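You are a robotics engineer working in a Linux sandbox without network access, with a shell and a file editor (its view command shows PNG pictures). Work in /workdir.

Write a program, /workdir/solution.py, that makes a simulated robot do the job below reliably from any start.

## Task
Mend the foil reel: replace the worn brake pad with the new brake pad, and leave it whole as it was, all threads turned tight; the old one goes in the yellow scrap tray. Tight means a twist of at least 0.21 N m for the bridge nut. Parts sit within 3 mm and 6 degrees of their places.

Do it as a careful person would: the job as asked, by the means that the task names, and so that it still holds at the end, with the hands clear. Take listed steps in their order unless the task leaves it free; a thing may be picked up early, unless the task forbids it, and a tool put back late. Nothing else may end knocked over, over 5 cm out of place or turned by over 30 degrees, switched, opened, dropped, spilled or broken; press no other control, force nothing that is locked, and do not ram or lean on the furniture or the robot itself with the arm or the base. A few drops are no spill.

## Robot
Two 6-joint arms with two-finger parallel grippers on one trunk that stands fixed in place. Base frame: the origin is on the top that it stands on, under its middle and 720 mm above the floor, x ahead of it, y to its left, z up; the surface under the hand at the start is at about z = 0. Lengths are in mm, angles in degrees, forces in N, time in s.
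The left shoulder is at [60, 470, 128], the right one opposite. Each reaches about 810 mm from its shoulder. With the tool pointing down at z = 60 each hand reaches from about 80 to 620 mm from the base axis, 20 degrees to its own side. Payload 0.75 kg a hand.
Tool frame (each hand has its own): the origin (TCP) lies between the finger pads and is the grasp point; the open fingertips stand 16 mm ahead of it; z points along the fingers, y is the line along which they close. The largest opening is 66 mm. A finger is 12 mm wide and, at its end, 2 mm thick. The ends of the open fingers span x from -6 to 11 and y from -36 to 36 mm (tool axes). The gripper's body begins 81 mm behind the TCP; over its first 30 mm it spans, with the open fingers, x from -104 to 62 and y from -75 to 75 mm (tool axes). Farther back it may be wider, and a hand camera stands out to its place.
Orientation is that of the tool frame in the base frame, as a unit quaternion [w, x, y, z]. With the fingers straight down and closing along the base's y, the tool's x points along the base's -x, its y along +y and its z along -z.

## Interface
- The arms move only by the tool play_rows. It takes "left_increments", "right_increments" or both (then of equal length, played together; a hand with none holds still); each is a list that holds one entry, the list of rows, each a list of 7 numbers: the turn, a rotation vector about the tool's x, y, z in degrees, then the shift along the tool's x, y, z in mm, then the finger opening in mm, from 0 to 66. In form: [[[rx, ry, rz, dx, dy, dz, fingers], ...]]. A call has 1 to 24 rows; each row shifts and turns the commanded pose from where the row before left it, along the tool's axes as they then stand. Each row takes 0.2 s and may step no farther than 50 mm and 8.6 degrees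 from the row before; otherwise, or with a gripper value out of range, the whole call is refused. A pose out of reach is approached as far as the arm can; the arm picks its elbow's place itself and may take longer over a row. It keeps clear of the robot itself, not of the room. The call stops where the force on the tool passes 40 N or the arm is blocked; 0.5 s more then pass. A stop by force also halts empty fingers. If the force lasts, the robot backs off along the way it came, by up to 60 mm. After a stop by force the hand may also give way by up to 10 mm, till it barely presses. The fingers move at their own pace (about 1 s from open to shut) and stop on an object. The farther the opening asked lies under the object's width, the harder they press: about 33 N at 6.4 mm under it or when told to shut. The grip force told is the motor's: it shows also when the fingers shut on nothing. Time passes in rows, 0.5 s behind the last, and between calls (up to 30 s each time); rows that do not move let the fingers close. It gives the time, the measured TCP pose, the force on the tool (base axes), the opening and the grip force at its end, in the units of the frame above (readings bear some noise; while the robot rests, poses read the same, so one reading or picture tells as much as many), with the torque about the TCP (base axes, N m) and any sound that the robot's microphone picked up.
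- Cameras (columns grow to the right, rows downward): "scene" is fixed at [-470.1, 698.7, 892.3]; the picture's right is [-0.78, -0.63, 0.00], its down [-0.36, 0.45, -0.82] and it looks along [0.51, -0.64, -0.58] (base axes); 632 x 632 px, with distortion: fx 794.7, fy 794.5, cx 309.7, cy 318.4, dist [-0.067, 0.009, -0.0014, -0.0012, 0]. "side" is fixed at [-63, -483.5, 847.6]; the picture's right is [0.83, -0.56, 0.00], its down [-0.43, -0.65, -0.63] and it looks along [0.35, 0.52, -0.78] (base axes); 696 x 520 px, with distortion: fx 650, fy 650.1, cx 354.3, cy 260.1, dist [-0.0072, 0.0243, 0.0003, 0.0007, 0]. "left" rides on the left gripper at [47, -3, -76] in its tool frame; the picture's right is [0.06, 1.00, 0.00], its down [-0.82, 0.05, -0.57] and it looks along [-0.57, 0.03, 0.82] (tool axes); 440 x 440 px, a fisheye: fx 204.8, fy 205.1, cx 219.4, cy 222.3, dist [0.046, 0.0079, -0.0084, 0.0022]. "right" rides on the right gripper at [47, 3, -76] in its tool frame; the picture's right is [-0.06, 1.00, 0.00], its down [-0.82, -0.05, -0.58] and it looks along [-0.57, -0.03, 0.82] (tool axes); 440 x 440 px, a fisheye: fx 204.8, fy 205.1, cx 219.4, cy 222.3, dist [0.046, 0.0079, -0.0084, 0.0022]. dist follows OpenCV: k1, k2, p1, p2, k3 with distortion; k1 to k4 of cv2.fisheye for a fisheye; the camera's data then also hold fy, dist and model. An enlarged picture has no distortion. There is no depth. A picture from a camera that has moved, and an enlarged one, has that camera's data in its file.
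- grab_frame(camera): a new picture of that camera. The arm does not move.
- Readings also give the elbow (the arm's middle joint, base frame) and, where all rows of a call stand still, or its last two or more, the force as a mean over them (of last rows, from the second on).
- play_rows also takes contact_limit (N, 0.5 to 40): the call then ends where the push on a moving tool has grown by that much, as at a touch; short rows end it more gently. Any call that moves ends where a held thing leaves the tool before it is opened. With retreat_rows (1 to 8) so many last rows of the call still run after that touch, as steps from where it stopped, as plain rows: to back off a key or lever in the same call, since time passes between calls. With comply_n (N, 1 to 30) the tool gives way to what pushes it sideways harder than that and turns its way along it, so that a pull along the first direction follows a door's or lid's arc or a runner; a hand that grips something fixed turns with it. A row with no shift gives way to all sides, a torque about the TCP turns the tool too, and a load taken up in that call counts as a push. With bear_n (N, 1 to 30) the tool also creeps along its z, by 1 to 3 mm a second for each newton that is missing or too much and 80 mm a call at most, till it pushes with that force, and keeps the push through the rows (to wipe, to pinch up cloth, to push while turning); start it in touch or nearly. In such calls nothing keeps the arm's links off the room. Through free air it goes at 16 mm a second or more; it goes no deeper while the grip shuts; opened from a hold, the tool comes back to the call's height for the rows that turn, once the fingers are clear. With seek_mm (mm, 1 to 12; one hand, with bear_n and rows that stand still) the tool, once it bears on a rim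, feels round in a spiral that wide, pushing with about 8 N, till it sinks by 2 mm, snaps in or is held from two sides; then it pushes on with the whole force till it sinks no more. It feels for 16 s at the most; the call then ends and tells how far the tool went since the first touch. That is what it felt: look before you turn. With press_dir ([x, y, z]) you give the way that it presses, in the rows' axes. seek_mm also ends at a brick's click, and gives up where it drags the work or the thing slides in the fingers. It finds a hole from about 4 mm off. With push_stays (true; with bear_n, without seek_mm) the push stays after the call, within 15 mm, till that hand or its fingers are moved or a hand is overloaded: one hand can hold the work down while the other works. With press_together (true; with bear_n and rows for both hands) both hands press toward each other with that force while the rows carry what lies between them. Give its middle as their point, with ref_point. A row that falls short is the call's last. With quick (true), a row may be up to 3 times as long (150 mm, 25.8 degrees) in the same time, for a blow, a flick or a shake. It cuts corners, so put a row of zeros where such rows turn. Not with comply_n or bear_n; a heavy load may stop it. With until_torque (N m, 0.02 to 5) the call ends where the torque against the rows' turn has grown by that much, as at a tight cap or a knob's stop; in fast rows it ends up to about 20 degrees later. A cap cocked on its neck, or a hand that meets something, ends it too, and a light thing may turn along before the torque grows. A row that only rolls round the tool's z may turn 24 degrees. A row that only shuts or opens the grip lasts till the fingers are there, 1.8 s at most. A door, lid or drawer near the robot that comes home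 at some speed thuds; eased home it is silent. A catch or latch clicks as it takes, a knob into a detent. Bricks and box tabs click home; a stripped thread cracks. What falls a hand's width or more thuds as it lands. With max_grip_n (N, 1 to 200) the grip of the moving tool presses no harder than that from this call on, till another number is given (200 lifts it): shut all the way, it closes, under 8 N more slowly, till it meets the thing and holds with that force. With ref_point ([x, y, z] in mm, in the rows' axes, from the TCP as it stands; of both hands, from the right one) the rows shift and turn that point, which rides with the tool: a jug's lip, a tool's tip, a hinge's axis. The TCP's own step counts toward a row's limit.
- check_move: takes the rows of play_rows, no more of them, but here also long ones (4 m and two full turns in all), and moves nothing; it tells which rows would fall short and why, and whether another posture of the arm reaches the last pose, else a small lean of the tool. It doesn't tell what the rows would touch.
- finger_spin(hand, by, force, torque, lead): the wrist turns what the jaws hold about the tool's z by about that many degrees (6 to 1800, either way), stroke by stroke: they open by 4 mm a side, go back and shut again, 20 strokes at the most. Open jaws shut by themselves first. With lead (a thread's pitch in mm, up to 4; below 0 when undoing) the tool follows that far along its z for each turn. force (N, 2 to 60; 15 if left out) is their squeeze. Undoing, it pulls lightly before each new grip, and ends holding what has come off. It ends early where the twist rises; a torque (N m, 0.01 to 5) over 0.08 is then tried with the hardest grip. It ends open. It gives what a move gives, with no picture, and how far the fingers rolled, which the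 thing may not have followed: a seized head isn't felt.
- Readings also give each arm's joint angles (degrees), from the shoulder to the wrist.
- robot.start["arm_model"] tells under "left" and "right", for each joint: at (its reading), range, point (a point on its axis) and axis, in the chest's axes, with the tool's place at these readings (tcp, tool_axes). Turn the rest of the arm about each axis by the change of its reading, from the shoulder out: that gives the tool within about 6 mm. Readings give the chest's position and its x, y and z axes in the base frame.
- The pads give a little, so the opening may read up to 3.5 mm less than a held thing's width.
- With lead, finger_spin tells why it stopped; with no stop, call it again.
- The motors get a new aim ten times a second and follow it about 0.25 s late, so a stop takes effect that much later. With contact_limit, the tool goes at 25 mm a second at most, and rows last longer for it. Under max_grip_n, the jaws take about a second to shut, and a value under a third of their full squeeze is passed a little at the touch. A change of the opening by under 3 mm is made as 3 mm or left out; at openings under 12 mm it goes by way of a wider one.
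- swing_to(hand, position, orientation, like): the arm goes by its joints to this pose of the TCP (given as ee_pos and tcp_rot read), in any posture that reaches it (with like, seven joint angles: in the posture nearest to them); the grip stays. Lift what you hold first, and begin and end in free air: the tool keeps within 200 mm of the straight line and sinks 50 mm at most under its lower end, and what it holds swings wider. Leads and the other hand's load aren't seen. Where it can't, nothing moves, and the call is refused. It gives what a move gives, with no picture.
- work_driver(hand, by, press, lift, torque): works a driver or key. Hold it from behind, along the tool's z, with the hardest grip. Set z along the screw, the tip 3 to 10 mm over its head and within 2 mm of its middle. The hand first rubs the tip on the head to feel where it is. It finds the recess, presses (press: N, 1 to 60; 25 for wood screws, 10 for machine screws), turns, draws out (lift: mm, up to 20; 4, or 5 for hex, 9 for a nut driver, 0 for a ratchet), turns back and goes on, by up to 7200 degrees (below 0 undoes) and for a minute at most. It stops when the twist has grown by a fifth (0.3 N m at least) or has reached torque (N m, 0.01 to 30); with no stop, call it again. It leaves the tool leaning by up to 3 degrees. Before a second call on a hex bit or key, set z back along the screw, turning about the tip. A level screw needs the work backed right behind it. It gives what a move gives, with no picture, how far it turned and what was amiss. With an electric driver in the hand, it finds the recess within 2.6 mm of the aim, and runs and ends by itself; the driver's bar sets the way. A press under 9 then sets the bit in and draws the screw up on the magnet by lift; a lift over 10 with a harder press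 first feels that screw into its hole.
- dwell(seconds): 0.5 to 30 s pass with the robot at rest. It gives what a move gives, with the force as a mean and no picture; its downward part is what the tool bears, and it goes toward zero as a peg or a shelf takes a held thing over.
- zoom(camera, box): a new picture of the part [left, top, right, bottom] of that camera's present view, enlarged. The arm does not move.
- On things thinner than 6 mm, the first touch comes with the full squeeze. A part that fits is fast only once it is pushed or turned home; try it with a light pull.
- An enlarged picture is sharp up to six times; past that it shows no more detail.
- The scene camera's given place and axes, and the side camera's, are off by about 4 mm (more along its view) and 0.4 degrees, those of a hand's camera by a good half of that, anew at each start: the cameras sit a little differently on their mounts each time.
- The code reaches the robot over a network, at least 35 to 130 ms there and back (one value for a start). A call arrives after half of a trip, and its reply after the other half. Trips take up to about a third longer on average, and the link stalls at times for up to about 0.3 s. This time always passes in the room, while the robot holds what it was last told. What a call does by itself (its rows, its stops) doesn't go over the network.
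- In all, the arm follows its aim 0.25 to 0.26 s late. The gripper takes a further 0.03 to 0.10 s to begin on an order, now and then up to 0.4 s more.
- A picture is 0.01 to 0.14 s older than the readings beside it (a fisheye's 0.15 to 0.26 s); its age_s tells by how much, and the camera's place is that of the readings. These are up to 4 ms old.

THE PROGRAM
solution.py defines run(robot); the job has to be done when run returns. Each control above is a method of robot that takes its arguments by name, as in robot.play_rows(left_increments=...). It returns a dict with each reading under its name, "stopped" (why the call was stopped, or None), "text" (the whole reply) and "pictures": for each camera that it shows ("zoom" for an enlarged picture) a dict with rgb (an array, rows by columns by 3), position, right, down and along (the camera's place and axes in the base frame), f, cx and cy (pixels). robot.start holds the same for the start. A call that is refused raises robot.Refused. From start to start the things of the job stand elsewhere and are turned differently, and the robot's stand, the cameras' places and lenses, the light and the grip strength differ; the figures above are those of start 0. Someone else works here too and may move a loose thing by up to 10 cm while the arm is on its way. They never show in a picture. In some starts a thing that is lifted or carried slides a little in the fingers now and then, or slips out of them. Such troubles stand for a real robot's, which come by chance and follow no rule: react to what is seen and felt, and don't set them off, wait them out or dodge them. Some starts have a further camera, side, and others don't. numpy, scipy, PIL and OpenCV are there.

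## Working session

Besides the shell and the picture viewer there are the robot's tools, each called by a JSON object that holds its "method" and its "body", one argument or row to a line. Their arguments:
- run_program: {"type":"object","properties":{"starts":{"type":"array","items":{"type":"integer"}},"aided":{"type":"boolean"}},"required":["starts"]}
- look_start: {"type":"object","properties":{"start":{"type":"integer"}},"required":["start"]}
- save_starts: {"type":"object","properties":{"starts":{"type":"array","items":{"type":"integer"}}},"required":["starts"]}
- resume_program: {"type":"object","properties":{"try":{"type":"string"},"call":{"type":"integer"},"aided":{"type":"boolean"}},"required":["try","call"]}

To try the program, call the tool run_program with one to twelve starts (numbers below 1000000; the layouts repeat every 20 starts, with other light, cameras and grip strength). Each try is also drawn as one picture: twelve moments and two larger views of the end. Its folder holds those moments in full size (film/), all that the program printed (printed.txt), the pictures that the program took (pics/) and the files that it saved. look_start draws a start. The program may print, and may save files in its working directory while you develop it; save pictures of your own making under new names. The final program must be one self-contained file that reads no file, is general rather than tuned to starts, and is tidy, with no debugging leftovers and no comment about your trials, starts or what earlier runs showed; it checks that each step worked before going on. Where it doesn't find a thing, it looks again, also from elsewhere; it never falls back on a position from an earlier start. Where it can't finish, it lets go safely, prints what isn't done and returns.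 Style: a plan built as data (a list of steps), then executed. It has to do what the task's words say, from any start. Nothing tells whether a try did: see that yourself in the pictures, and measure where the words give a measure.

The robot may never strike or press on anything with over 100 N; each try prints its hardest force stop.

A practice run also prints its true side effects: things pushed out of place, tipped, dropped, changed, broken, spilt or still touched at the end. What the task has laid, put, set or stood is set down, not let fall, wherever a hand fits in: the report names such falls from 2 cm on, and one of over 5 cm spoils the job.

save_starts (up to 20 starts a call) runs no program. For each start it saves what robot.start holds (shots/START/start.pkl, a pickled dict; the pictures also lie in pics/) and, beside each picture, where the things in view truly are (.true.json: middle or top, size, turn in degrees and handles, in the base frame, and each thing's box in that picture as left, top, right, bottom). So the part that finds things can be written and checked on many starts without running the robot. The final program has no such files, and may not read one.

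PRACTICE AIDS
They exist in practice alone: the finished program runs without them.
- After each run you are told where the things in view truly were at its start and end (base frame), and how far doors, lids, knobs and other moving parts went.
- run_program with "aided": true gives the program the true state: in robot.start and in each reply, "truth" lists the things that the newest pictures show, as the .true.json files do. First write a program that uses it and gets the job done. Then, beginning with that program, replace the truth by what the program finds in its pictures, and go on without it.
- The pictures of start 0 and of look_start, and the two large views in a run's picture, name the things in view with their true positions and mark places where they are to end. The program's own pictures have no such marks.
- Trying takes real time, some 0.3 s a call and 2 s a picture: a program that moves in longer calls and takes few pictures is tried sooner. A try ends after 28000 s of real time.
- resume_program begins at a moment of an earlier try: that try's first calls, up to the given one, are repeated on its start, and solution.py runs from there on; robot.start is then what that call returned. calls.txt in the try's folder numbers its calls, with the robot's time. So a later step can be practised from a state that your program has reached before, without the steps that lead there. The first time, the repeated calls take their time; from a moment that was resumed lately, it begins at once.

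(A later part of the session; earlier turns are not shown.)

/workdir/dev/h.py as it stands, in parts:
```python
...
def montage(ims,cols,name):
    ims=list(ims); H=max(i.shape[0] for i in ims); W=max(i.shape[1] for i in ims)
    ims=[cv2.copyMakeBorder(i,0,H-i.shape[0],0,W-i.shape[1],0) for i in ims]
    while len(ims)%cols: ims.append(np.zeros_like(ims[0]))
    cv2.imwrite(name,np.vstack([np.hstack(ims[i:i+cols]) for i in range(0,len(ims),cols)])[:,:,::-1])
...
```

{"method": "run_program", "body": {
  "starts": [220,231,232,233,234,236,237,238,222,235,239,227],
  "aided": false
}}

```text
start 220: the program ran to its end; ended at 1078 s after 682 calls; force stops 0; side effects: none; picture: runs/042_start220/film.png
truly, at the start (base frame, mm): new brake pad middle [307.0, 183.0, 5.0], turned 70.0 degrees; reel hub middle [280.0, -50.0, 54.0], turned -90.0 degrees; narrow foil roll middle [280.0, -50.0, 57.0], turned -90.0 degrees; reel flange middle [280.0, -50.0, 89.0], turned -90.0 degrees; brake spring middle [280.0, -50.0, 104.0], turned -90.0 degrees; bridge bar middle [280.0, -50.0, 117.0], turned -90.0 degrees; bridge nut middle [280.0, 30.0, 129.0], turned -90.0 degrees; bridge nut middle [280.0, -130.0, 129.0], turned -90.0 degrees; worn brake pad middle [280.0, -50.0, 23.0], turned -90.0 degrees; yellow scrap tray top [162.0, -169.0, 4.0], turned -60.0 degrees; yellow scrap tray middle [162.0, -169.0, 14.0], turned -60.0 degrees; leaflet middle [505.0, -58.0, 133.0], turned -86.0 degrees
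truly, at the end (base frame, mm): new brake pad middle [280.0, -50.0, 23.0], turned 70.0 degrees; reel hub middle [280.0, -50.0, 54.0], turned -92.0 degrees; narrow foil roll middle [280.0, -49.0, 57.0], turned -90.0 degrees; reel flange middle [280.0, -50.0, 89.0], turned -10.0 degrees; brake spring middle [279.0, -50.0, 104.0], turned -94.0 degrees; bridge bar middle [279.0, -50.0, 117.0], turned -90.0 degrees; bridge nut middle [280.0, 30.0, 128.0], turned -79.0 degrees; bridge nut middle [280.0, -130.0, 128.0], turned 165.0 degrees; worn brake pad middle [161.0, -167.0, 9.0], turned 130.0 degrees; yellow scrap tray top [162.0, -169.0, 4.0], turned -60.0 degrees; yellow scrap tray middle [162.0, -169.0, 14.0], turned -60.0 degrees; leaflet middle [505.0, -58.0, 133.0], turned -86.0 degrees
the left nut is tight at 0.42 N m
the right nut is tight at 0.39 N m
The reel is mended.

start 231: the program ran to its end; ended at 1081 s after 671 calls; force stops 0; side effects: none; picture: runs/042_start231/film.png
truly, at the start (base frame, mm): new brake pad middle [425.0, 246.0, 5.0], turned 99.0 degrees; reel hub middle [230.0, 50.0, 54.0], turned -90.0 degrees; narrow foil roll middle [230.0, 50.0, 57.0], turned -90.0 degrees; reel flange middle [230.0, 50.0, 89.0], turned -90.0 degrees; bridge bar middle [230.0, 50.0, 117.0], turned -90.0 degrees; bridge nut middle [230.0, 130.0, 129.0], turned -90.0 degrees; bridge nut middle [230.0, -30.0, 129.0], turned -90.0 degrees; worn brake pad middle [230.0, 50.0, 23.0], turned -90.0 degrees; yellow scrap tray top [147.0, -157.0, 4.0], turned -122.0 degrees; leaflet middle [505.0, -46.0, 133.0], turned -92.0 degrees; yellow scrap tray middle [147.0, -157.0, 14.0], turned -122.0 degrees
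truly, at the end (base frame, mm): new brake pad middle [230.0, 51.0, 23.0], turned 69.0 degrees; reel hub middle [230.0, 51.0, 54.0], turned -96.0 degrees; narrow foil roll middle [230.0, 51.0, 57.0], turned -90.0 degrees; reel flange middle [230.0, 50.0, 89.0], turned -103.0 degrees; brake spring middle [229.0, 50.0, 104.0], turned -135.0 degrees; bridge bar middle [230.0, 51.0, 117.0], turned -90.0 degrees; bridge nut middle [246.0, 259.0, 14.0], turned 32.0 degrees; bridge nut middle [316.0, -144.0, 7.0], turned -171.0 degrees; worn brake pad middle [148.0, -162.0, 9.0], turned -43.0 degrees; yellow scrap tray top [142.0, -159.0, 4.0], turned -122.0 degrees; yellow scrap tray middle [142.0, -159.0, 14.0], turned -122.0 degrees
bring spring table: the left arm was stopped in row 6 (left hand): the held thing left the tool
bring left nut reel: the left arm was stopped in row 7 (left hand): the held thing left the tool
bring left nut reel: the fingers do not hold the left nut
bring left nut reel: the fingers do not hold the left nut
bring left nut reel: the fingers do not hold the left nut
bring left nut reel: the fingers do not hold the left nut
bring left nut reel: the fingers do not hold the left nut
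bring left nut reel: the fingers do not hold the left nut
bring left nut reel: the fingers do not hold the left nut
Not done: bring left nut reel; tighten left nut; bring right nut reel; tighten right nut; rest

start 232: the program ran to its end; ended at 1119 s after 672 calls; force stops 0; side effects: none; picture: runs/042_start232/film.png
truly, at the start (base frame, mm): new brake pad middle [509.0, 40.0, 5.0], turned 89.0 degrees; reel hub middle [380.0, 50.0, 54.0], turned -90.0 degrees; narrow foil roll middle [380.0, 50.0, 57.0], turned -90.0 degrees; reel flange middle [380.0, 50.0, 89.0], turned -90.0 degrees; bridge bar middle [380.0, 50.0, 117.0], turned -90.0 degrees; bridge nut middle [380.0, 130.0, 129.0], turned -90.0 degrees; bridge nut middle [380.0, -30.0, 129.0], turned -90.0 degrees; worn brake pad middle [380.0, 50.0, 23.0], turned -90.0 degrees; yellow scrap tray top [346.0, -207.0, 4.0], turned -53.0 degrees; yellow scrap tray middle [346.0, -207.0, 14.0], turned -53.0 degrees; leaflet middle [656.0, 53.0, 133.0], turned -87.0 degrees
truly, at the end (base frame, mm): new brake pad middle [380.0, 50.0, 23.0], turned 119.0 degrees; reel hub middle [380.0, 50.0, 54.0], turned -93.0 degrees; narrow foil roll middle [380.0, 50.0, 57.0], turned -12.0 degrees; reel flange middle [380.0, 50.0, 89.0], turned -98.0 degrees; bridge bar middle [379.0, 51.0, 117.0], turned -90.0 degrees; bridge nut middle [380.0, 130.0, 128.0], turned -89.0 degrees; bridge nut middle [380.0, -30.0, 128.0], turned -91.0 degrees; worn brake pad middle [345.0, -207.0, 9.0], turned 107.0 degrees; yellow scrap tray top [346.0, -207.0, 4.0], turned -53.0 degrees; yellow scrap tray middle [346.0, -207.0, 14.0], turned -53.0 degrees
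the left nut is tight at 0.42 N m
the right nut is tight at 0.36 N m
The reel is mended.

start 233: the program ran to its end; ended at 1036 s after 685 calls; force stops 0; side effects: none; picture: runs/042_start233/film.png
truly, at the start (base frame, mm): new brake pad middle [163.0, 259.0, 5.0], turned -61.0 degrees; reel hub middle [180.0, 50.0, 54.0], turned -90.0 degrees; narrow foil roll middle [180.0, 50.0, 57.0], turned -90.0 degrees; reel flange middle [180.0, 50.0, 89.0], turned -90.0 degrees; bridge bar middle [180.0, 50.0, 117.0], turned -90.0 degrees; bridge nut middle [180.0, 130.0, 129.0], turned -90.0 degrees; bridge nut middle [180.0, -30.0, 129.0], turned -90.0 degrees; worn brake pad middle [180.0, 50.0, 23.0], turned -90.0 degrees; yellow scrap tray top [112.0, -161.0, 4.0], turned -83.0 degrees; leaflet middle [431.0, -54.0, 133.0], turned -97.0 degrees
truly, at the end (base frame, mm): reel hub middle [180.0, 51.0, 54.0], turned -85.0 degrees; narrow foil roll middle [180.0, 51.0, 57.0], turned -101.0 degrees; reel flange middle [180.0, 50.0, 89.0], turned -89.0 degrees; brake spring middle [180.0, 51.0, 104.0], turned -89.0 degrees; bridge bar middle [180.0, 49.0, 117.0], turned -90.0 degrees; bridge nut middle [180.0, 130.0, 128.0], turned -6.0 degrees; bridge nut middle [180.0, -30.0, 128.0], turned -138.0 degrees; worn brake pad middle [111.0, -160.0, 9.0], turned -83.0 degrees; yellow scrap tray top [111.0, -161.0, 4.0], turned -83.0 degrees; yellow scrap tray middle [111.0, -161.0, 14.0], turned -83.0 degrees; leaflet middle [431.0, -54.0, 133.0], turned -97.0 degrees
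bring foil roll reel: the foil roll is not where it was
the left nut is tight at 0.36 N m
the right nut is tight at 0.42 N m
The reel is mended.

start 234: the program ran to its end; ended at 1027 s after 631 calls; force stops 0; side effects: none; picture: runs/042_start234/film.png
truly, at the start (base frame, mm): new brake pad middle [291.0, -18.0, 5.0], turned 24.0 degrees; reel hub middle [180.0, 0.0, 54.0], turned -90.0 degrees; narrow foil roll middle [180.0, 0.0, 57.0], turned -90.0 degrees; reel flange middle [180.0, 0.0, 89.0], turned -90.0 degrees; brake spring middle [180.0, 0.0, 104.0], turned -90.0 degrees; bridge bar middle [180.0, 0.0, 117.0], turned -90.0 degrees; bridge nut middle [180.0, 80.0, 129.0], turned -90.0 degrees; bridge nut middle [180.0, -80.0, 129.0], turned -90.0 degrees; worn brake pad middle [180.0, 0.0, 23.0], turned -90.0 degrees; yellow scrap tray top [240.0, -247.0, 4.0], turned -111.0 degrees; leaflet middle [441.0, -3.0, 133.0], turned -90.0 degrees; yellow scrap tray middle [240.0, -247.0, 14.0], turned -111.0 degrees
truly, at the end (base frame, mm): new brake pad middle [180.0, 0.0, 23.0], turned -56.0 degrees; reel hub middle [180.0, 0.0, 54.0], turned -80.0 degrees; narrow foil roll middle [180.0, -1.0, 57.0], turned -89.0 degrees; reel flange middle [180.0, 0.0, 89.0], turned -90.0 degrees; brake spring middle [180.0, 0.0, 104.0], turned -108.0 degrees; bridge bar middle [181.0, -1.0, 117.0], turned -90.0 degrees; bridge nut middle [180.0, 80.0, 128.0], turned -74.0 degrees; bridge nut middle [180.0, -80.0, 128.0], turned -122.0 degrees; worn brake pad middle [239.0, -245.0, 9.0], turned -111.0 degrees; yellow scrap tray top [239.0, -247.0, 4.0], turned -111.0 degrees; yellow scrap tray middle [239.0, -247.0, 14.0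], turned -111.0 degrees
bring bridge bar reel: the left arm was stopped in row 7 (left hand): the held thing left the tool
the left nut is tight at 0.40 N m
the right nut is tight at 0.33 N m
The reel is mended.

start 236: the program ran to its end; ended at 1041 s after 633 calls; force stops 0; side effects: none; picture: runs/042_start236/film.png
truly, at the start (base frame, mm): new brake pad middle [194.0, 254.0, 5.0], turned -7.0 degrees; reel hub middle [180.0, 50.0, 54.0], turned -90.0 degrees; narrow foil roll middle [180.0, 50.0, 57.0], turned -90.0 degrees; reel flange middle [180.0, 50.0, 89.0], turned -90.0 degrees; brake spring middle [180.0, 50.0, 104.0], turned -90.0 degrees; bridge bar middle [180.0, 50.0, 117.0], turned -90.0 degrees; bridge nut middle [180.0, 130.0, 129.0], turned -90.0 degrees; bridge nut middle [180.0, -30.0, 129.0], turned -90.0 degrees; worn brake pad middle [180.0, 50.0, 23.0], turned -90.0 degrees; yellow scrap tray top [135.0, -164.0, 4.0], turned -95.0 degrees; leaflet middle [410.0, 82.0, 133.0], turned -83.0 degrees
truly, at the end (base frame, mm): new brake pad middle [180.0, 50.0, 23.0], turned 23.0 degrees; reel hub middle [180.0, 50.0, 54.0], turned -90.0 degrees; narrow foil roll middle [179.0, 50.0, 57.0], turned -91.0 degrees; reel flange middle [180.0, 50.0, 89.0], turned -92.0 degrees; brake spring middle [180.0, 51.0, 104.0], turned -91.0 degrees; bridge bar middle [180.0, 50.0, 117.0], turned -90.0 degrees; bridge nut middle [180.0, 130.0, 128.0], turned -52.0 degrees; bridge nut middle [180.0, -30.0, 128.0], turned 162.0 degrees; worn brake pad middle [133.0, -163.0, 9.0], turned -95.0 degrees; yellow scrap tray top [135.0, -163.0, 4.0], turned -95.0 degrees; yellow scrap tray middle [135.0, -163.0, 14.0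], turned -95.0 degrees; leaflet middle [410.0, 82.0, 133.0], turned -83.0 degrees
the left nut is tight at 0.31 N m
the right nut is tight at 0.39 N m
The reel is mended.

start 237: the program ran to its end; ended at 1340 s after 709 calls; force stops 0; side effects: none; picture: runs/042_start237/film.png
truly, at the start (base frame, mm): new brake pad middle [191.0, 138.0, 5.0], turned -93.0 degrees; reel hub middle [180.0, -50.0, 54.0], turned -90.0 degrees; narrow foil roll middle [180.0, -50.0, 57.0], turned -90.0 degrees; reel flange middle [180.0, -50.0, 89.0], turned -90.0 degrees; brake spring middle [180.0, -50.0, 104.0], turned -90.0 degrees; bridge bar middle [180.0, -50.0, 117.0], turned -90.0 degrees; bridge nut middle [180.0, 30.0, 129.0], turned -90.0 degrees; bridge nut middle [180.0, -130.0, 129.0], turned -90.0 degrees; worn brake pad middle [180.0, -50.0, 23.0], turned -90.0 degrees; yellow scrap tray top [63.0, -271.0, 4.0], turned -50.0 degrees; leaflet middle [416.0, -134.0, 133.0], turned -74.0 degrees; yellow scrap tray middle [63.0, -271.0, 14.0], turned -50.0 degrees
truly, at the end (base frame, mm): new brake pad middle [181.0, -50.0, 23.0], turned -94.0 degrees; reel hub middle [180.0, -50.0, 54.0], turned -90.0 degrees; narrow foil roll middle [180.0, -51.0, 57.0], turned -90.0 degrees; reel flange middle [180.0, -50.0, 89.0], turned -80.0 degrees; brake spring middle [180.0, -50.0, 104.0], turned -88.0 degrees; bridge bar middle [180.0, -51.0, 117.0], turned -90.0 degrees; bridge nut middle [180.0, 30.0, 128.0], turned -117.0 degrees; bridge nut middle [180.0, -130.0, 128.0], turned 157.0 degrees; worn brake pad middle [61.0, -271.0, 9.0], turned -70.0 degrees; yellow scrap tray top [63.0, -270.0, 4.0], turned -50.0 degrees; yellow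 scrap tray middle [63.0, -270.0, 14.0], turned -50.0 degrees; leaflet middle [416.0, -134.0, 133.0], turned -74.0 degrees
the left nut is tight at 0.37 N m
the right nut is tight at 0.47 N m
The reel is mended.

start 238: the program ran to its end; ended at 2590 s after 1381 calls; force stops 0; side effects: none; picture: runs/042_start238/film.png
truly, at the start (base frame, mm): new brake pad middle [282.0, -5.0, 5.0], turned 79.0 degrees; reel hub middle [180.0, 0.0, 54.0], turned -90.0 degrees; narrow foil roll middle [180.0, 0.0, 57.0], turned -90.0 degrees; reel flange middle [180.0, 0.0, 89.0], turned -90.0 degrees; bridge bar middle [180.0, 0.0, 117.0], turned -90.0 degrees; bridge nut middle [180.0, 80.0, 129.0], turned -90.0 degrees; bridge nut middle [180.0, -80.0, 129.0], turned -90.0 degrees; worn brake pad middle [180.0, 0.0, 23.0], turned -90.0 degrees; yellow scrap tray top [44.0, -140.0, 4.0], turned -108.0 degrees; leaflet middle [428.0, 41.0, 133.0], turned -89.0 degrees; yellow scrap tray middle [44.0, -140.0, 14.0], turned -108.0 degrees
truly, at the end (base frame, mm): new brake pad middle [180.0, 0.0, 23.0], turned -12.0 degrees; reel hub middle [180.0, 1.0, 54.0], turned -75.0 degrees; narrow foil roll middle [181.0, 1.0, 57.0], turned -90.0 degrees; reel flange middle [180.0, 1.0, 89.0], turned -90.0 degrees; bridge bar middle [180.0, 0.0, 117.0], turned -90.0 degrees; bridge nut middle [180.0, 81.0, 129.0], turned -127.0 degrees; bridge nut middle [171.0, -196.0, 7.0], turned 174.0 degrees; worn brake pad middle [45.0, -143.0, 9.0], turned -108.0 degrees; yellow scrap tray top [44.0, -139.0, 4.0], turned -108.0 degrees; yellow scrap tray middle [44.0, -139.0, 14.0], turned -108.0 degrees; leaflet middle [428.0, 41.0, 133.0], turned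 -89.0 degrees
bring left nut table: the left arm was stopped in row 5 (left hand): the held thing left the tool
bring hub table: the left arm was stopped in row 16 (left hand): the held thing left the tool
bring left nut reel: the left nut is not on its seat
bring left nut reel: the left nut is nowhere to be seen
bring left nut reel: the left nut is nowhere to be seen
bring left nut reel: the left nut is nowhere to be seen
tighten left nut: the left nut is not on its seat
tighten left nut: the left nut is nowhere to be seen
tighten left nut: the left nut is nowhere to be seen
tighten left nut: the left nut is nowhere to be seen
tighten left nut: the left nut is nowhere to be seen
tighten left nut: the fingers do not hold the left nut
tighten left nut: the fingers do not hold the left nut
tighten left nut: the fingers do not hold the left nut
Not done: tighten left nut; bring right nut reel; tighten right nut; rest

start 222: the program ran to its end; ended at 1728 s after 847 calls; force stops 0; side effects: none; picture: runs/042_start222/film.png
truly, at the start (base frame, mm): new brake pad middle [170.0, 214.0, 5.0], turned 61.0 degrees; reel hub middle [130.0, 0.0, 54.0], turned -90.0 degrees; narrow foil roll middle [130.0, 0.0, 57.0], turned -90.0 degrees; reel flange middle [130.0, 0.0, 89.0], turned -90.0 degrees; brake spring middle [130.0, 0.0, 104.0], turned -90.0 degrees; bridge bar middle [130.0, 0.0, 117.0], turned -90.0 degrees; bridge nut middle [130.0, 80.0, 129.0], turned -90.0 degrees; bridge nut middle [130.0, -80.0, 129.0], turned -90.0 degrees; worn brake pad middle [130.0, 0.0, 23.0], turned -90.0 degrees; yellow scrap tray top [122.0, -198.0, 4.0], turned -162.0 degrees; leaflet middle [397.0, -55.0, 133.0], turned -90.0 degrees; yellow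 scrap tray middle [122.0, -198.0, 14.0], turned -162.0 degrees
truly, at the end (base frame, mm): new brake pad middle [130.0, -1.0, 23.0], turned 60.0 degrees; reel hub middle [130.0, 0.0, 54.0], turned -88.0 degrees; narrow foil roll middle [130.0, -1.0, 57.0], turned -90.0 degrees; reel flange middle [130.0, 0.0, 89.0], turned -89.0 degrees; brake spring middle [130.0, 1.0, 104.0], turned -104.0 degrees; bridge bar middle [130.0, -1.0, 117.0], turned -90.0 degrees; bridge nut middle [130.0, 80.0, 128.0], turned -161.0 degrees; bridge nut middle [130.0, -80.0, 128.0], turned -120.0 degrees; worn brake pad middle [121.0, -196.0, 9.0], turned -163.0 degrees; yellow scrap tray top [122.0, -198.0, 4.0], turned -162.0 degrees; yellow scrap tray middle [122.0, -198.0, 14.0], turned -162.0 degrees; leaflet middle [397.0, -55.0, 133.0], turned -90.0 degrees
bring bridge bar table: the bridge bar binds on its studs
bring spring reel: the spring is not where it was
the left nut is tight at 0.40 N m
the right nut is tight at 0.41 N m
The reel is mended.

start 235: the program ran to its end; ended at 1776 s after 868 calls; force stops 0; side effects: none; picture: runs/042_start235/film.png
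truly, at the start (base frame, mm): new brake pad middle [39.0, 197.0, 5.0], turned -27.0 degrees; reel hub middle [130.0, 50.0, 54.0], turned -90.0 degrees; narrow foil roll middle [130.0, 50.0, 57.0], turned -90.0 degrees; reel flange middle [130.0, 50.0, 89.0], turned -90.0 degrees; bridge bar middle [130.0, 50.0, 117.0], turned -90.0 degrees; bridge nut middle [130.0, 130.0, 129.0], turned -90.0 degrees; bridge nut middle [130.0, -30.0, 129.0], turned -90.0 degrees; worn brake pad middle [130.0, 50.0, 23.0], turned -90.0 degrees; yellow scrap tray top [58.0, -145.0, 4.0], turned -115.0 degrees
truly, at the end (base frame, mm): new brake pad middle [130.0, 51.0, 23.0], turned -16.0 degrees; reel hub middle [130.0, 50.0, 54.0], turned -96.0 degrees; narrow foil roll middle [130.0, 51.0, 57.0], turned -89.0 degrees; reel flange middle [130.0, 50.0, 89.0], turned -93.0 degrees; bridge bar middle [131.0, 49.0, 117.0], turned -90.0 degrees; bridge nut middle [130.0, 130.0, 128.0], turned -118.0 degrees; bridge nut middle [130.0, -30.0, 128.0], turned -115.0 degrees; worn brake pad middle [64.0, -143.0, 9.0], turned -115.0 degrees; yellow scrap tray top [59.0, -138.0, 4.0], turned -115.0 degrees; yellow scrap tray middle [59.0, -138.0, 14.0], turned -115.0 degrees; leaflet middle [361.0, 33.0, 133.0], turned -77.0 degrees
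the left nut is tight at 0.36 N m
the right nut is tight at 0.43 N m
The reel is mended.

start 239: the program ran to its end; ended at 1748 s after 891 calls; force stops 1, the hardest at 42 N; side effects: none; picture: runs/042_start239/film.png
truly, at the start (base frame, mm): new brake pad middle [172.0, 193.0, 5.0], turned -96.0 degrees; reel hub middle [130.0, 0.0, 54.0], turned -90.0 degrees; narrow foil roll middle [130.0, 0.0, 57.0], turned -90.0 degrees; reel flange middle [130.0, 0.0, 89.0], turned -90.0 degrees; brake spring middle [130.0, 0.0, 104.0], turned -90.0 degrees; bridge bar middle [130.0, 0.0, 117.0], turned -90.0 degrees; bridge nut middle [130.0, 80.0, 129.0], turned -90.0 degrees; bridge nut middle [130.0, -80.0, 129.0], turned -90.0 degrees; worn brake pad middle [130.0, 0.0, 23.0], turned -90.0 degrees; yellow scrap tray top [49.0, -178.0, 4.0], turned -101.0 degrees; leaflet middle [335.0, -86.0, 133.0], turned -83.0 degrees; yellow scrap tray middle [49.0, -178.0, 14.0], turned -101.0 degrees
truly, at the end (base frame, mm): new brake pad middle [130.0, 0.0, 23.0], turned -97.0 degrees; reel hub middle [130.0, -1.0, 54.0], turned -93.0 degrees; narrow foil roll middle [131.0, -1.0, 57.0], turned -93.0 degrees; reel flange middle [130.0, 0.0, 89.0], turned -76.0 degrees; bridge bar middle [130.0, 1.0, 117.0], turned -90.0 degrees; bridge nut middle [130.0, 80.0, 128.0], turned -151.0 degrees; bridge nut middle [130.0, -80.0, 128.0], turned -132.0 degrees; worn brake pad middle [53.0, -175.0, 9.0], turned -101.0 degrees; yellow scrap tray top [49.0, -173.0, 4.0], turned -101.0 degrees; leaflet middle [335.0, -86.0, 133.0], turned -83.0 degrees; yellow scrap tray middle [49.0, -173.0, 14.0], turned -101.0 degrees
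bring foil roll table: the left arm was stopped in row 6 (left hand): the force on the tool passed its limit at 42 N (the readings are from after the stop)
the left nut is tight at 0.50 N m
the right nut is tight at 0.42 N m
The reel is mended.

start 227: the program ran to its end; ended at 1039 s after 663 calls; force stops 0; side effects: none; picture: runs/042_start227/film.png
truly, at the start (base frame, mm): new brake pad middle [262.0, 179.0, 5.0], turned -129.0 degrees; reel hub middle [180.0, 50.0, 54.0], turned -90.0 degrees; narrow foil roll middle [180.0, 50.0, 57.0], turned -90.0 degrees; reel flange middle [180.0, 50.0, 89.0], turned -90.0 degrees; brake spring middle [180.0, 50.0, 104.0], turned -90.0 degrees; bridge bar middle [180.0, 50.0, 117.0], turned -90.0 degrees; bridge nut middle [180.0, 130.0, 129.0], turned -90.0 degrees; bridge nut middle [180.0, -30.0, 129.0], turned -90.0 degrees; worn brake pad middle [180.0, 50.0, 23.0], turned -90.0 degrees; yellow scrap tray top [123.0, -201.0, 4.0], turned -68.0 degrees; leaflet middle [438.0, -7.0, 133.0], turned -89.0 degrees; yellow scrap tray middle [123.0, -201.0, 14.0], turned -68.0 degrees
truly, at the end (base frame, mm): new brake pad middle [180.0, 50.0, 23.0], turned -169.0 degrees; reel hub middle [180.0, 50.0, 54.0], turned -88.0 degrees; narrow foil roll middle [180.0, 49.0, 57.0], turned -91.0 degrees; reel flange middle [180.0, 50.0, 89.0], turned -109.0 degrees; brake spring middle [180.0, 51.0, 104.0], turned -92.0 degrees; bridge bar middle [180.0, 50.0, 117.0], turned -90.0 degrees; bridge nut middle [180.0, 130.0, 128.0], turned -81.0 degrees; bridge nut middle [180.0, -30.0, 128.0], turned 127.0 degrees; worn brake pad middle [122.0, -205.0, 9.0], turned -68.0 degrees; yellow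 scrap tray top [124.0, -206.0, 4.0], turned -68.0 degrees; yellow scrap tray middle [124.0, -206.0, 14.0], turned -68.0 degrees
bring spring reel: the spring is not where it was
the left nut is tight at 0.45 N m
the right nut is tight at 0.32 N m
The reel is mended.
```

```bash
cd /workdir; ls runs/042_start231; ls runs/042_start231/pics | tail -30; tail -60 runs/042_start231/calls.txt | cut -c1-220
```

```text
calls.txt
film
film.png
pics
printed.txt
solution.py
634_left.json
634_left.png
636_left.json
636_left.png
638_left.json
638_left.png
648_left.json
648_left.png
650_left.json
650_left.png
661_left.json
661_left.png
663_left.json
663_left.png
674_left.json
674_left.png
676_left.json
676_left.png
686_left.json
686_left.png
689_left.json
689_left.png
699_left.json
699_left.png
701_left.json
701_left.png
711_left.json
711_left.png
713_left.json
713_left.png
612 979.4 s grab_frame
613 982.3 s play_rows
614 982.7 s grab_frame
615 983.6 s play_rows
616 984.4 s play_rows
617 985.4 s play_rows
618 986.9 s play_rows
619 987.8 s play_rows
620 989.0 s play_rows
621 990.0 s play_rows
622 994.6 s play_rows
623 1000.8 s play_rows
624 1003.2 s play_rows
625 1003.8 s grab_frame
626 1006.7 s play_rows
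627 1007.1 s grab_frame
628 1008.0 s play_rows
629 1008.9 s play_rows
630 1010.3 s play_rows
631 1011.2 s play_rows
632 1012.4 s play_rows
633 1013.7 s play_rows
634 1018.1 s play_rows
635 1024.1 s play_rows
636 1025.9 s play_rows
637 1026.3 s grab_frame
638 1029.3 s play_rows
639 1029.8 s grab_frame
640 1030.7 s play_rows
641 1032.1 s play_rows
642 1033.0 s play_rows
643 1033.9 s play_rows
644 1035.1 s play_rows
645 1036.2 s play_rows
646 1040.7 s play_rows
647 1047.3 s play_rows
648 1048.4 s play_rows
649 1048.8 s grab_frame
650 1051.7 s play_rows
651 1052.1 s grab_frame
652 1053.0 s play_rows
653 1054.5 s play_rows
654 1055.3 s play_rows
655 1056.2 s play_rows
656 1057.0 s play_rows
657 1058.3 s play_rows
658 1059.5 s play_rows
659 1064.0 s play_rows
660 1067.2 s play_rows
661 1067.6 s grab_frame
662 1070.5 s play_rows
663 1070.9 s grab_frame
664 1071.8 s play_rows
665 1072.7 s play_rows
666 1073.6 s play_rows
667 1075.0 s play_rows
668 1075.9 s play_rows
669 1076.8 s play_rows
670 1078.0 s play_rows
671 1081.3 s play_rows
```

View /workdir/runs/042_start231/film.png

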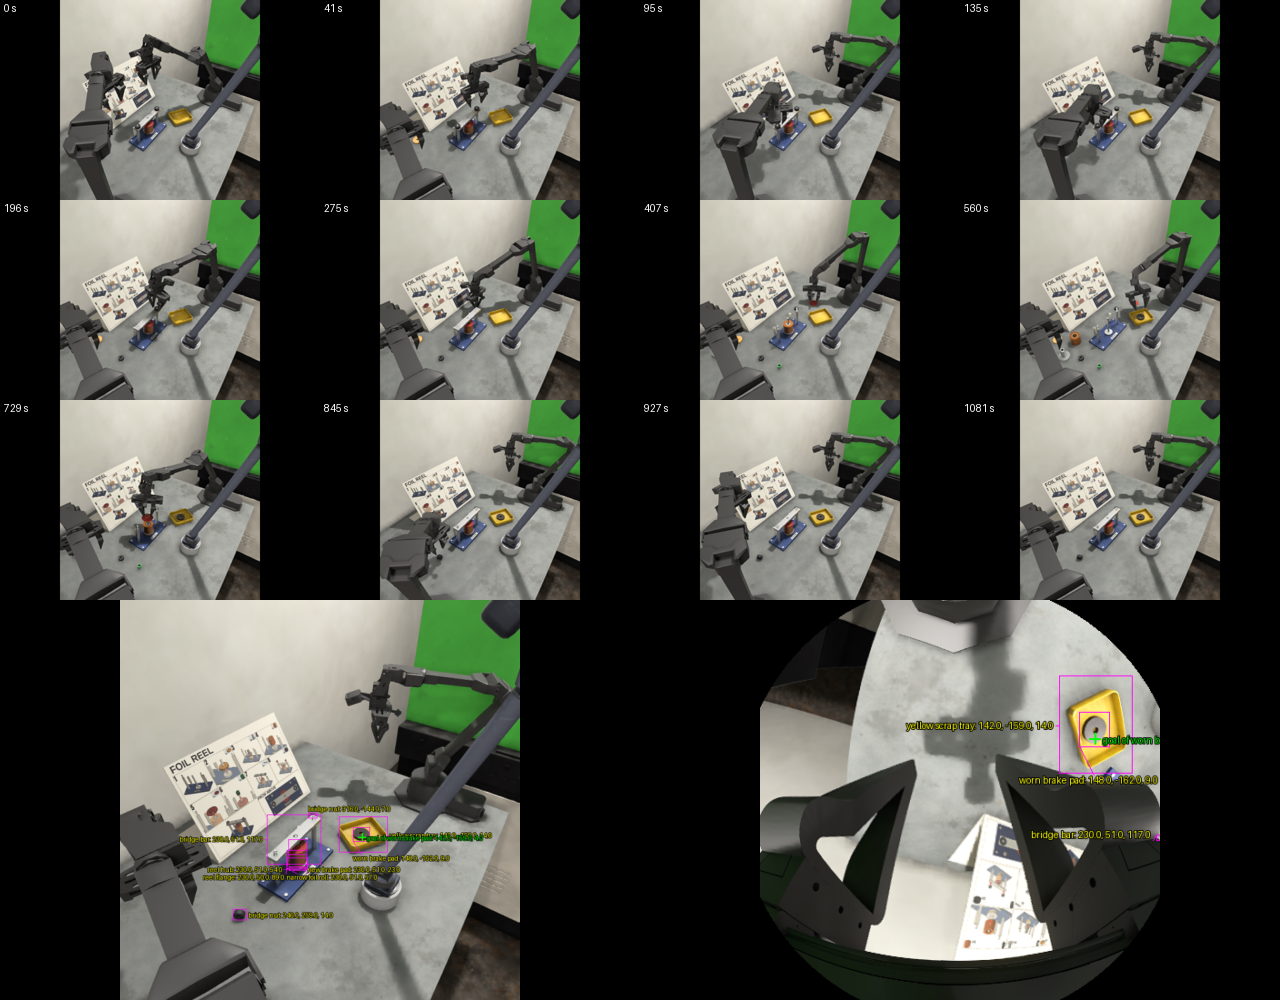

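View /workdir/runs/042_start238/film.png

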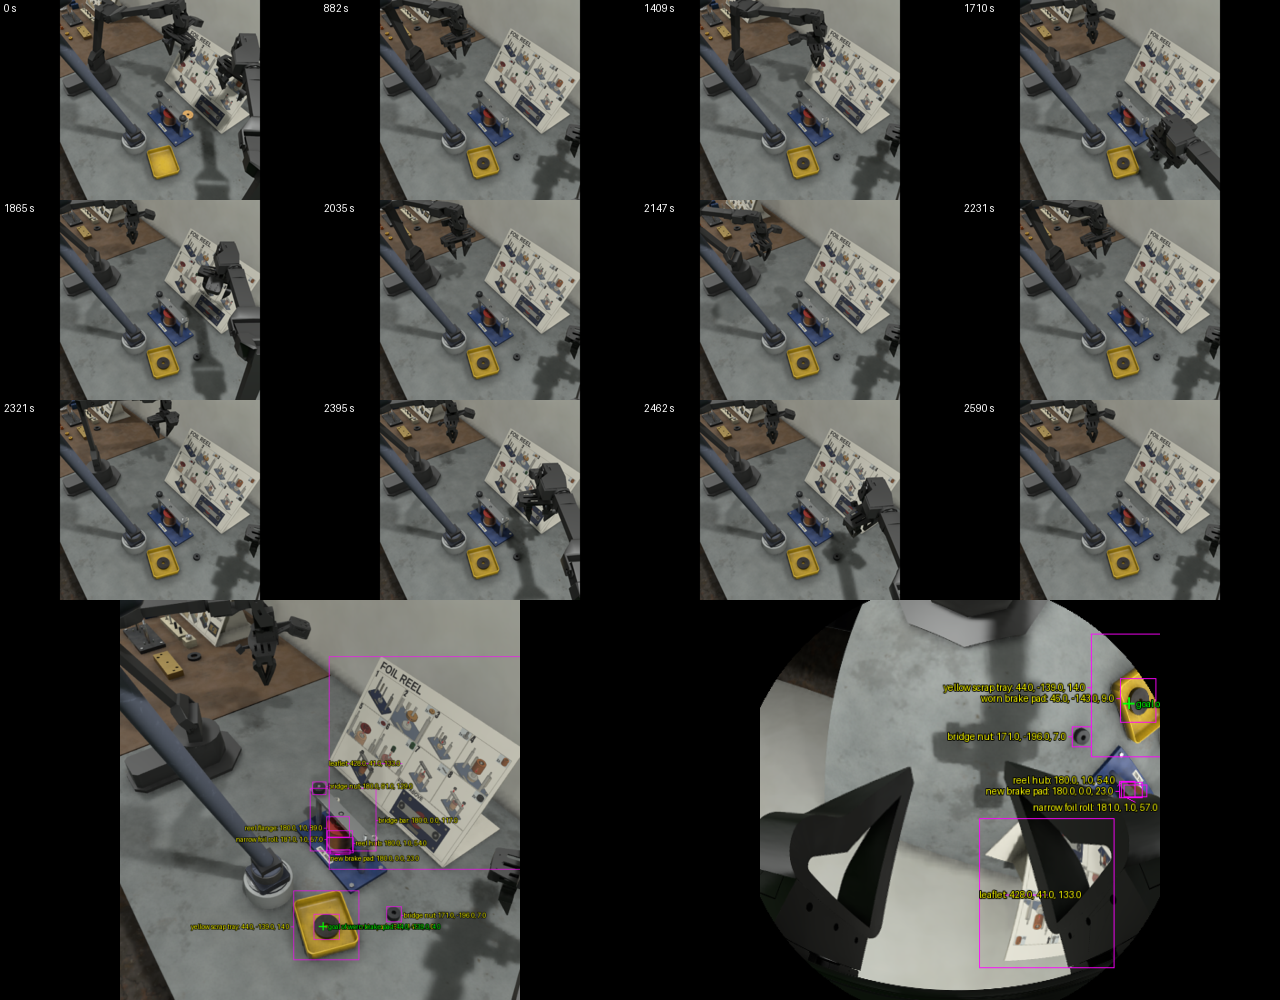

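```bash
cd /workdir; cat dev/h.py | head -120; ls runs/042_start238/pics | wc -l; ls runs/042_start238/pics | grep png | tr '\n' ' ' | cut -c1-6000
```

```text
# development harness: call counting, logging, checkpoints
import sys,pickle,os,time,json
import numpy as np,cv2
np.set_printoptions(precision=2,suppress=True,linewidth=200)
class Tap:
    def __init__(s,robot,n=0): s._r=robot; s.n=n; s.start=robot.start; s.Refused=robot.Refused; s.pic=None; s.truth=robot.start.get('truth'); s.f=open('tap.txt','w')
    def __getattr__(s,k):
        if k.startswith('_'): raise AttributeError(k)
        def call(**a):
            try: r=getattr(s._r,k)(**a)
            except s._r.Refused as e:
                s.n+=1; s.f.write(f'== {s.n} {k} REFUSED {e}\n'); raise
            s.n+=1
            s.f.write(f'== {s.n} {k} { {x:(y if not x.endswith("increments") else len(y[0])) for x,y in a.items()} } stopped={r["stopped"]}\n{r["text"]}\n'); s.f.flush()
            if r.get('truth'): s.truth=r['truth']
            if r.get('pictures'): s.pic=list(r['pictures'].values())[0]
            return r
        return call
class P(pickle.Pickler):
    def persistent_id(s,o): return 'robot' if isinstance(o,Tap) else None
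def save(tap,name,obj):
    with open(f'ck_{name}.pkl','wb') as f: P(f).dump((tap.n,obj))
    open('checkpoints.txt','a').write(f'{name} call {tap.n}\n')
def load(tap,path):
    class U(pickle.Unpickler):
        def persistent_load(s,i): return tap
    n,obj=U(open(path,'rb')).load()
    if tap is not None: tap.n=n
    return obj
def draw(view,fits,k=2,raw=None):
    from lib import apply
    im=cv2.resize(np.clip(view.rgb,0,255).astype(np.uint8),None,fx=k,fy=k,interpolation=cv2.INTER_CUBIC)
    for f in fits:
        if f is None or not f.count: continue
        uv=view.project(apply(f.seen,f.points)) if hasattr(f,'seen') else view.pixels(apply(f.pose,f.points))
        for u,p in zip(uv,f.matches):
            cv2.circle(im,tuple(int(x) for x in ((u+.5)*k-.5)*8),6,(0,255,0) if p>.5 else (255,0,255),-1,cv2.LINE_AA,3)
    return im
def montage(ims,cols,name):
    ims=list(ims); H=max(i.shape[0] for i in ims); W=max(i.shape[1] for i in ims)
    ims=[cv2.copyMakeBorder(i,0,H-i.shape[0],0,W-i.shape[1],0) for i in ims]
    while len(ims)%cols: ims.append(np.zeros_like(ims[0]))
    cv2.imwrite(name,np.vstack([np.hstack(ims[i:i+cols]) for i in range(0,len(ims),cols)])[:,:,::-1])
def brief(r,h):
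    return f"t={r['time_s']} stop={r['stopped']} F={r[h+'_force']} T={r[h+'_ft_torque']} open={r[h+'_opening']} gf={r[h+'_gripper_force']} q={r[h+'_joint angles']} "+' | '.join(l for l in r['text'].split('\n') if not l.startswith(('left_','right_','time_s','chest')) and 'joints allow' not in l)
1144
000_left.png 000_right.png 000_scene.png 000_side.png 003_left.png 005_right.png 006_scene.png 007_side.png 010_left.png 012_left.png 015_left.png 019_right.png 021_right.png 024_right.png 026_scene.png 027_side.png 030_right.png 033_right.png 040_left.png 088_left.png 091_scene.png 092_side.png 093_left.png 094_right.png 096_left.png 097_left.png 1000_right.png 1003_left.png 1004_left.png 1006_left.png 1009_right.png 100_left.png 1011_right.png 1013_right.png 1016_left.png 1017_scene.png 1018_side.png 1020_left.png 1022_left.png 1025_right.png 1026_scene.png 1027_side.png 1030_left.png 1032_left.png 1034_left.png 1035_scene.png 1036_side.png 1038_left.png 1041_right.png 1042_scene.png 1043_side.png 1045_right.png 1048_left.png 1049_scene.png 1050_side.png 1053_right.png 1055_right.png 1057_right.png 1059_right.png 105_right.png 1060_scene.png 1061_side.png 1065_left.png 1066_scene.png 1067_side.png 1070_left.png 1074_right.png 1075_scene.png 1076_side.png 1080_left.png 1082_left.png 1083_scene.png 1084_side.png 1086_left.png 1088_left.png 1090_left.png 1093_right.png 1095_right.png 1097_right.png 1098_scene.png 1099_side.png 1102_left.png 1104_left.png 1105_scene.png 1106_side.png 1107_left.png 1108_right.png 1110_left.png 1111_left.png 1113_left.png 1116_right.png 1118_right.png 1121_left.png 1122_scene.png 1123_side.png 1126_right.png 1127_scene.png 1128_side.png 1131_left.png 1133_left.png 1134_scene.png 1135_side.png 1137_left.png 1139_left.png 1142_right.png 1144_right.png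 1146_right.png 1147_scene.png 1148_side.png 1150_right.png 1152_right.png 1154_right.png 1157_left.png 1158_scene.png 1159_side.png 1161_left.png 1164_right.png 1166_right.png 1167_scene.png 1168_side.png 1171_left.png 1174_left.png 1175_scene.png 1176_side.png 1181_right.png 1182_scene.png 1183_side.png 1187_left.png 1189_left.png 1191_left.png 1193_left.png 1194_scene.png 1195_side.png 1197_left.png 1200_right.png 1201_scene.png 1202_side.png 1205_left.png 1206_scene.png 1207_side.png 1208_left.png 1209_right.png 1211_left.png 1212_left.png 1214_left.png 1217_right.png 1219_right.png 1221_right.png 1224_left.png 1225_scene.png 1226_side.png 1229_right.png 1230_scene.png 1231_side.png 1234_left.png 1236_left.png 1238_left.png 1240_left.png 1241_scene.png 1242_side.png 1245_right.png 1246_scene.png 1247_side.png 1249_right.png 1251_right.png 1254_left.png 1255_scene.png 1256_side.png 1258_left.png 1261_right.png 1263_right.png 1264_scene.png 1265_side.png 1268_left.png 1270_left.png 1272_left.png 1275_left.png 1276_scene.png 1277_side.png 1282_right.png 1283_scene.png 1284_side.png 1288_left.png 1290_left.png 1291_scene.png 1292_side.png 1294_left.png 1297_right.png 1299_right.png 1301_right.png 1302_scene.png 1303_side.png 1306_left.png 1308_left.png 1309_scene.png 1310_side.png 1311_left.png 1312_right.png 1314_left.png 1315_left.png 1317_left.png 1319_left.png 1320_scene.png 1321_side.png 1324_right.png 1326_right.png 1328_right.png 1329_scene.png 1330_side.png 1333_left.png 1335_left.png 1337_left.png 1339_left.png 1340_scene.png 1341_side.png 1343_left.png 1346_right.png 1347_scene.png 1348_side.png 1350_right.png 1352_right.png 1355_left.png 1356_scene.png 1357_side.png 1360_right.png 1362_right.png 1363_scene.png 1364_side.png 1368_left.png 1369_scene.png 1370_side.png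 1373_left.png 1377_right.png 1378_scene.png 1379_side.png 1383_left.png 1385_left.png 1386_scene.png 1387_side.png 1389_left.png 1391_left.png 1393_left.png 1395_left.png 1406_left.png 1408_left.png 1418_left.png 1420_left.png 154_right.png 157_right.png 166_right.png 169_right.png 171_right.png 182_right.png 184_right.png 186_right.png 188_right.png 190_right.png 193_right.png 195_right.png 197_right.png 206_right.png 210_left.png 212_left.png 223_left.png 225_left.png 233_left.png 237_left.png 239_left.png 244_left.png 246_left.png 255_left.png 259_right.png 261_right.png 270_right.png 272_right.png 280_right.png 285_left.png 287_left.png 298_scene.png 299_side.png 300_left.png 301_right.png 304_right.png 305_right.png 308_left.png 310_left.png 320_left.png 322_left.png 332_left.png 336_right.png 338_right.png 347_right.png 350_right.png 351_right.png 358_right.png 362_left.png 364_left.png 375_left.png 377_left.png 379_left.png 393_left.png 396_left.png 398_left.png 406_left.png 408_left.png 410_left.png 423_left.png 427_right.png 429_right.png 436_right.png 438_right.png 441_right.png 460_right.png 465_left.png 467_left.png 476_left.png 478_left.png 480_left.png 489_left.png 492_left.png 494_left.png 500_left.png 502_left.png 504_left.png 512_left.png 516_right.png 518_right.png 529_right.png 531_right.png 533_right.png 544_right.png 548_right.png 552_left.png 554_left.png 562_left.png 564_left.png 566_left.png 574_left.png 576_scene.png 577_side.png 578_left.png 579_right.png 581_left.png 582_left.png 584_left.png 586_left.png 588_left.png 589_scene.png 590_side.png 592_left.png 595_right.png 597_right.png 599_right.png 600_scene.png 601_side.png 604_left.png 606_left.png 607_scene.png 608_side.png 610_left.png 613_right.png 614_scene.png 615_side.png 617_right.png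 620_left.png 621_scene.png 622_side.png 624_left.png 627_right.png 629_right.png 631_right.png 632_scene.png 633_side.png 637_left.png 638_scene.png 639_side.png 644_right.png 645_scene.png 646_side.png 649_right.png 652_left.png 653_scene.png 654_side.png 656_left.png 658_left.png 660_left.png 663_right.png 665_right.png 666_scene.png 667_side.png 670_left.png 672_left.png 673_scene.png 674_side.png 675_left.png 676_right.png 678_left.png 679_left.png 681_left.png 684_right.png 686_right.png 688_right.png 691_left.png 692_scene.png 693_side.png 696_right.png 697_scene.png 698_side.png 701_left.png 703_left.png 705_left.png 707_left.png 708_scene.png 709_side.png 711_left.png 714_right.png 715_scene.png 716_side.png 719_left.png 722_right.png 724_right.png 727_left.png 728_scene.png 729_side.png 732_right.png 734_right.png 736_right.png 738_right.png 739_scene.png 740_side.pn
```

```bash
cd /workdir; ls runs/042_start231/pics | grep png | tr '\n' ' '; echo; cat runs/042_start231/pics/634_left.json | head -50
```

```text
000_left.png 000_right.png 000_scene.png 000_side.png 002_left.png 006_right.png 007_scene.png 008_side.png 011_left.png 013_left.png 016_left.png 020_right.png 022_right.png 025_right.png 027_scene.png 028_side.png 031_right.png 035_left.png 041_left.png 089_left.png 091_left.png 098_left.png 103_right.png 144_right.png 147_right.png 154_right.png 159_left.png 161_left.png 168_left.png 170_left.png 172_left.png 174_left.png 176_left.png 179_left.png 181_left.png 183_left.png 192_left.png 195_left.png 197_left.png 211_scene.png 212_side.png 213_left.png 214_right.png 216_left.png 217_left.png 219_left.png 221_left.png 228_left.png 231_left.png 237_left.png 241_right.png 244_right.png 254_right.png 256_right.png 265_right.png 269_left.png 271_left.png 282_left.png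 284_left.png 291_left.png 295_left.png 297_left.png 305_left.png 307_left.png 314_left.png 317_left.png 319_left.png 330_left.png 332_left.png 339_left.png 343_right.png 346_right.png 356_right.png 358_right.png 360_right.png 361_right.png 369_right.png 372_left.png 374_left.png 381_left.png 383_left.png 385_left.png 399_left.png 402_left.png 404_left.png 414_left.png 416_left.png 418_left.png 432_left.png 435_left.png 437_left.png 446_left.png 448_left.png 450_left.png 469_left.png 473_right.png 475_right.png 482_right.png 484_right.png 486_right.png 508_right.png 512_left.png 514_left.png 523_left.png 526_left.png 528_left.png 543_left.png 546_left.png 548_left.png 555_left.png 558_left.png 560_left.png 568_left.png 572_left.png 575_left.png 577_left.png 589_scene.png 590_side.png 591_left.png 592_right.png 594_left.png 596_left.png 598_left.png 600_left.png 602_left.png 603_scene.png 604_side.png 606_left.png 608_left.png 610_left.png 613_right.png 615_right.png 617_right.png 618_scene.png 619_side.png 622_left.png 625_right.png 628_left.png 629_scene.png 630_side.png 632_left.png 634_left.png 636_left.png 638_left.png 648_left.png 650_left.png 661_left.png 663_left.png 674_left.png 676_left.png 686_left.png 689_left.png 699_left.png 701_left.png 711_left.png 713_left.png 
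{"position": [238.4, 219.8, 202.2], "right": [0.7746, 0.6254, 0.0939], "down": [0.474, -0.6724, 0.5685], "along": [0.4186, -0.3958, -0.8173], "f": 204.8, "cx": 219.4, "cy": 222.3, "fy": 205.1, "dist": [0.046, 0.0079, -0.0084, 0.0022], "model": "fisheye", "age_s": 0.239}
```

```bash
cd /workdir; cat > dev/mt.py <<'E'
import sys,cv2,numpy as np
sys.path.insert(0,'/workdir/dev'); import h as H
run=sys.argv[1]; cols=int(sys.argv[2]); k=float(sys.argv[3]); ims=[]
for n in sys.argv[4:]:
    n,_,crop=n.partition('@')
    im=cv2.imread(f'/workdir/runs/{run}/pics/{n}.png')[:,:,::-1]
    if crop:
        x,y,r=map(int,crop.split(',')); im=im[max(0,y-r):y+r,max(0,x-r):x+r]
    im=cv2.resize(np.ascontiguousarray(im),None,fx=k,fy=k,interpolation=cv2.INTER_CUBIC)
    cv2.putText(im,n,(4,16),0,.55,(255,255,0),2); ims.append(im)
H.montage(ims,cols,'/workdir/pics/m.png')
E
python dev/mt.py 042_start231 4 1 577_left 591_left 594_left 598_left 600_left 602_left 606_left 610_left 632_left 634_left 638_left 650_left; cp pics/m.png pics/m1.png
python dev/mt.py 042_start238 4 1 040_left 088_left 093_left 097_left 100_left 552_left 554_left 562_left 564_left 566_left 574_left 582_left; cp pics/m.png pics/m2.png
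```

```text
(no output)
```

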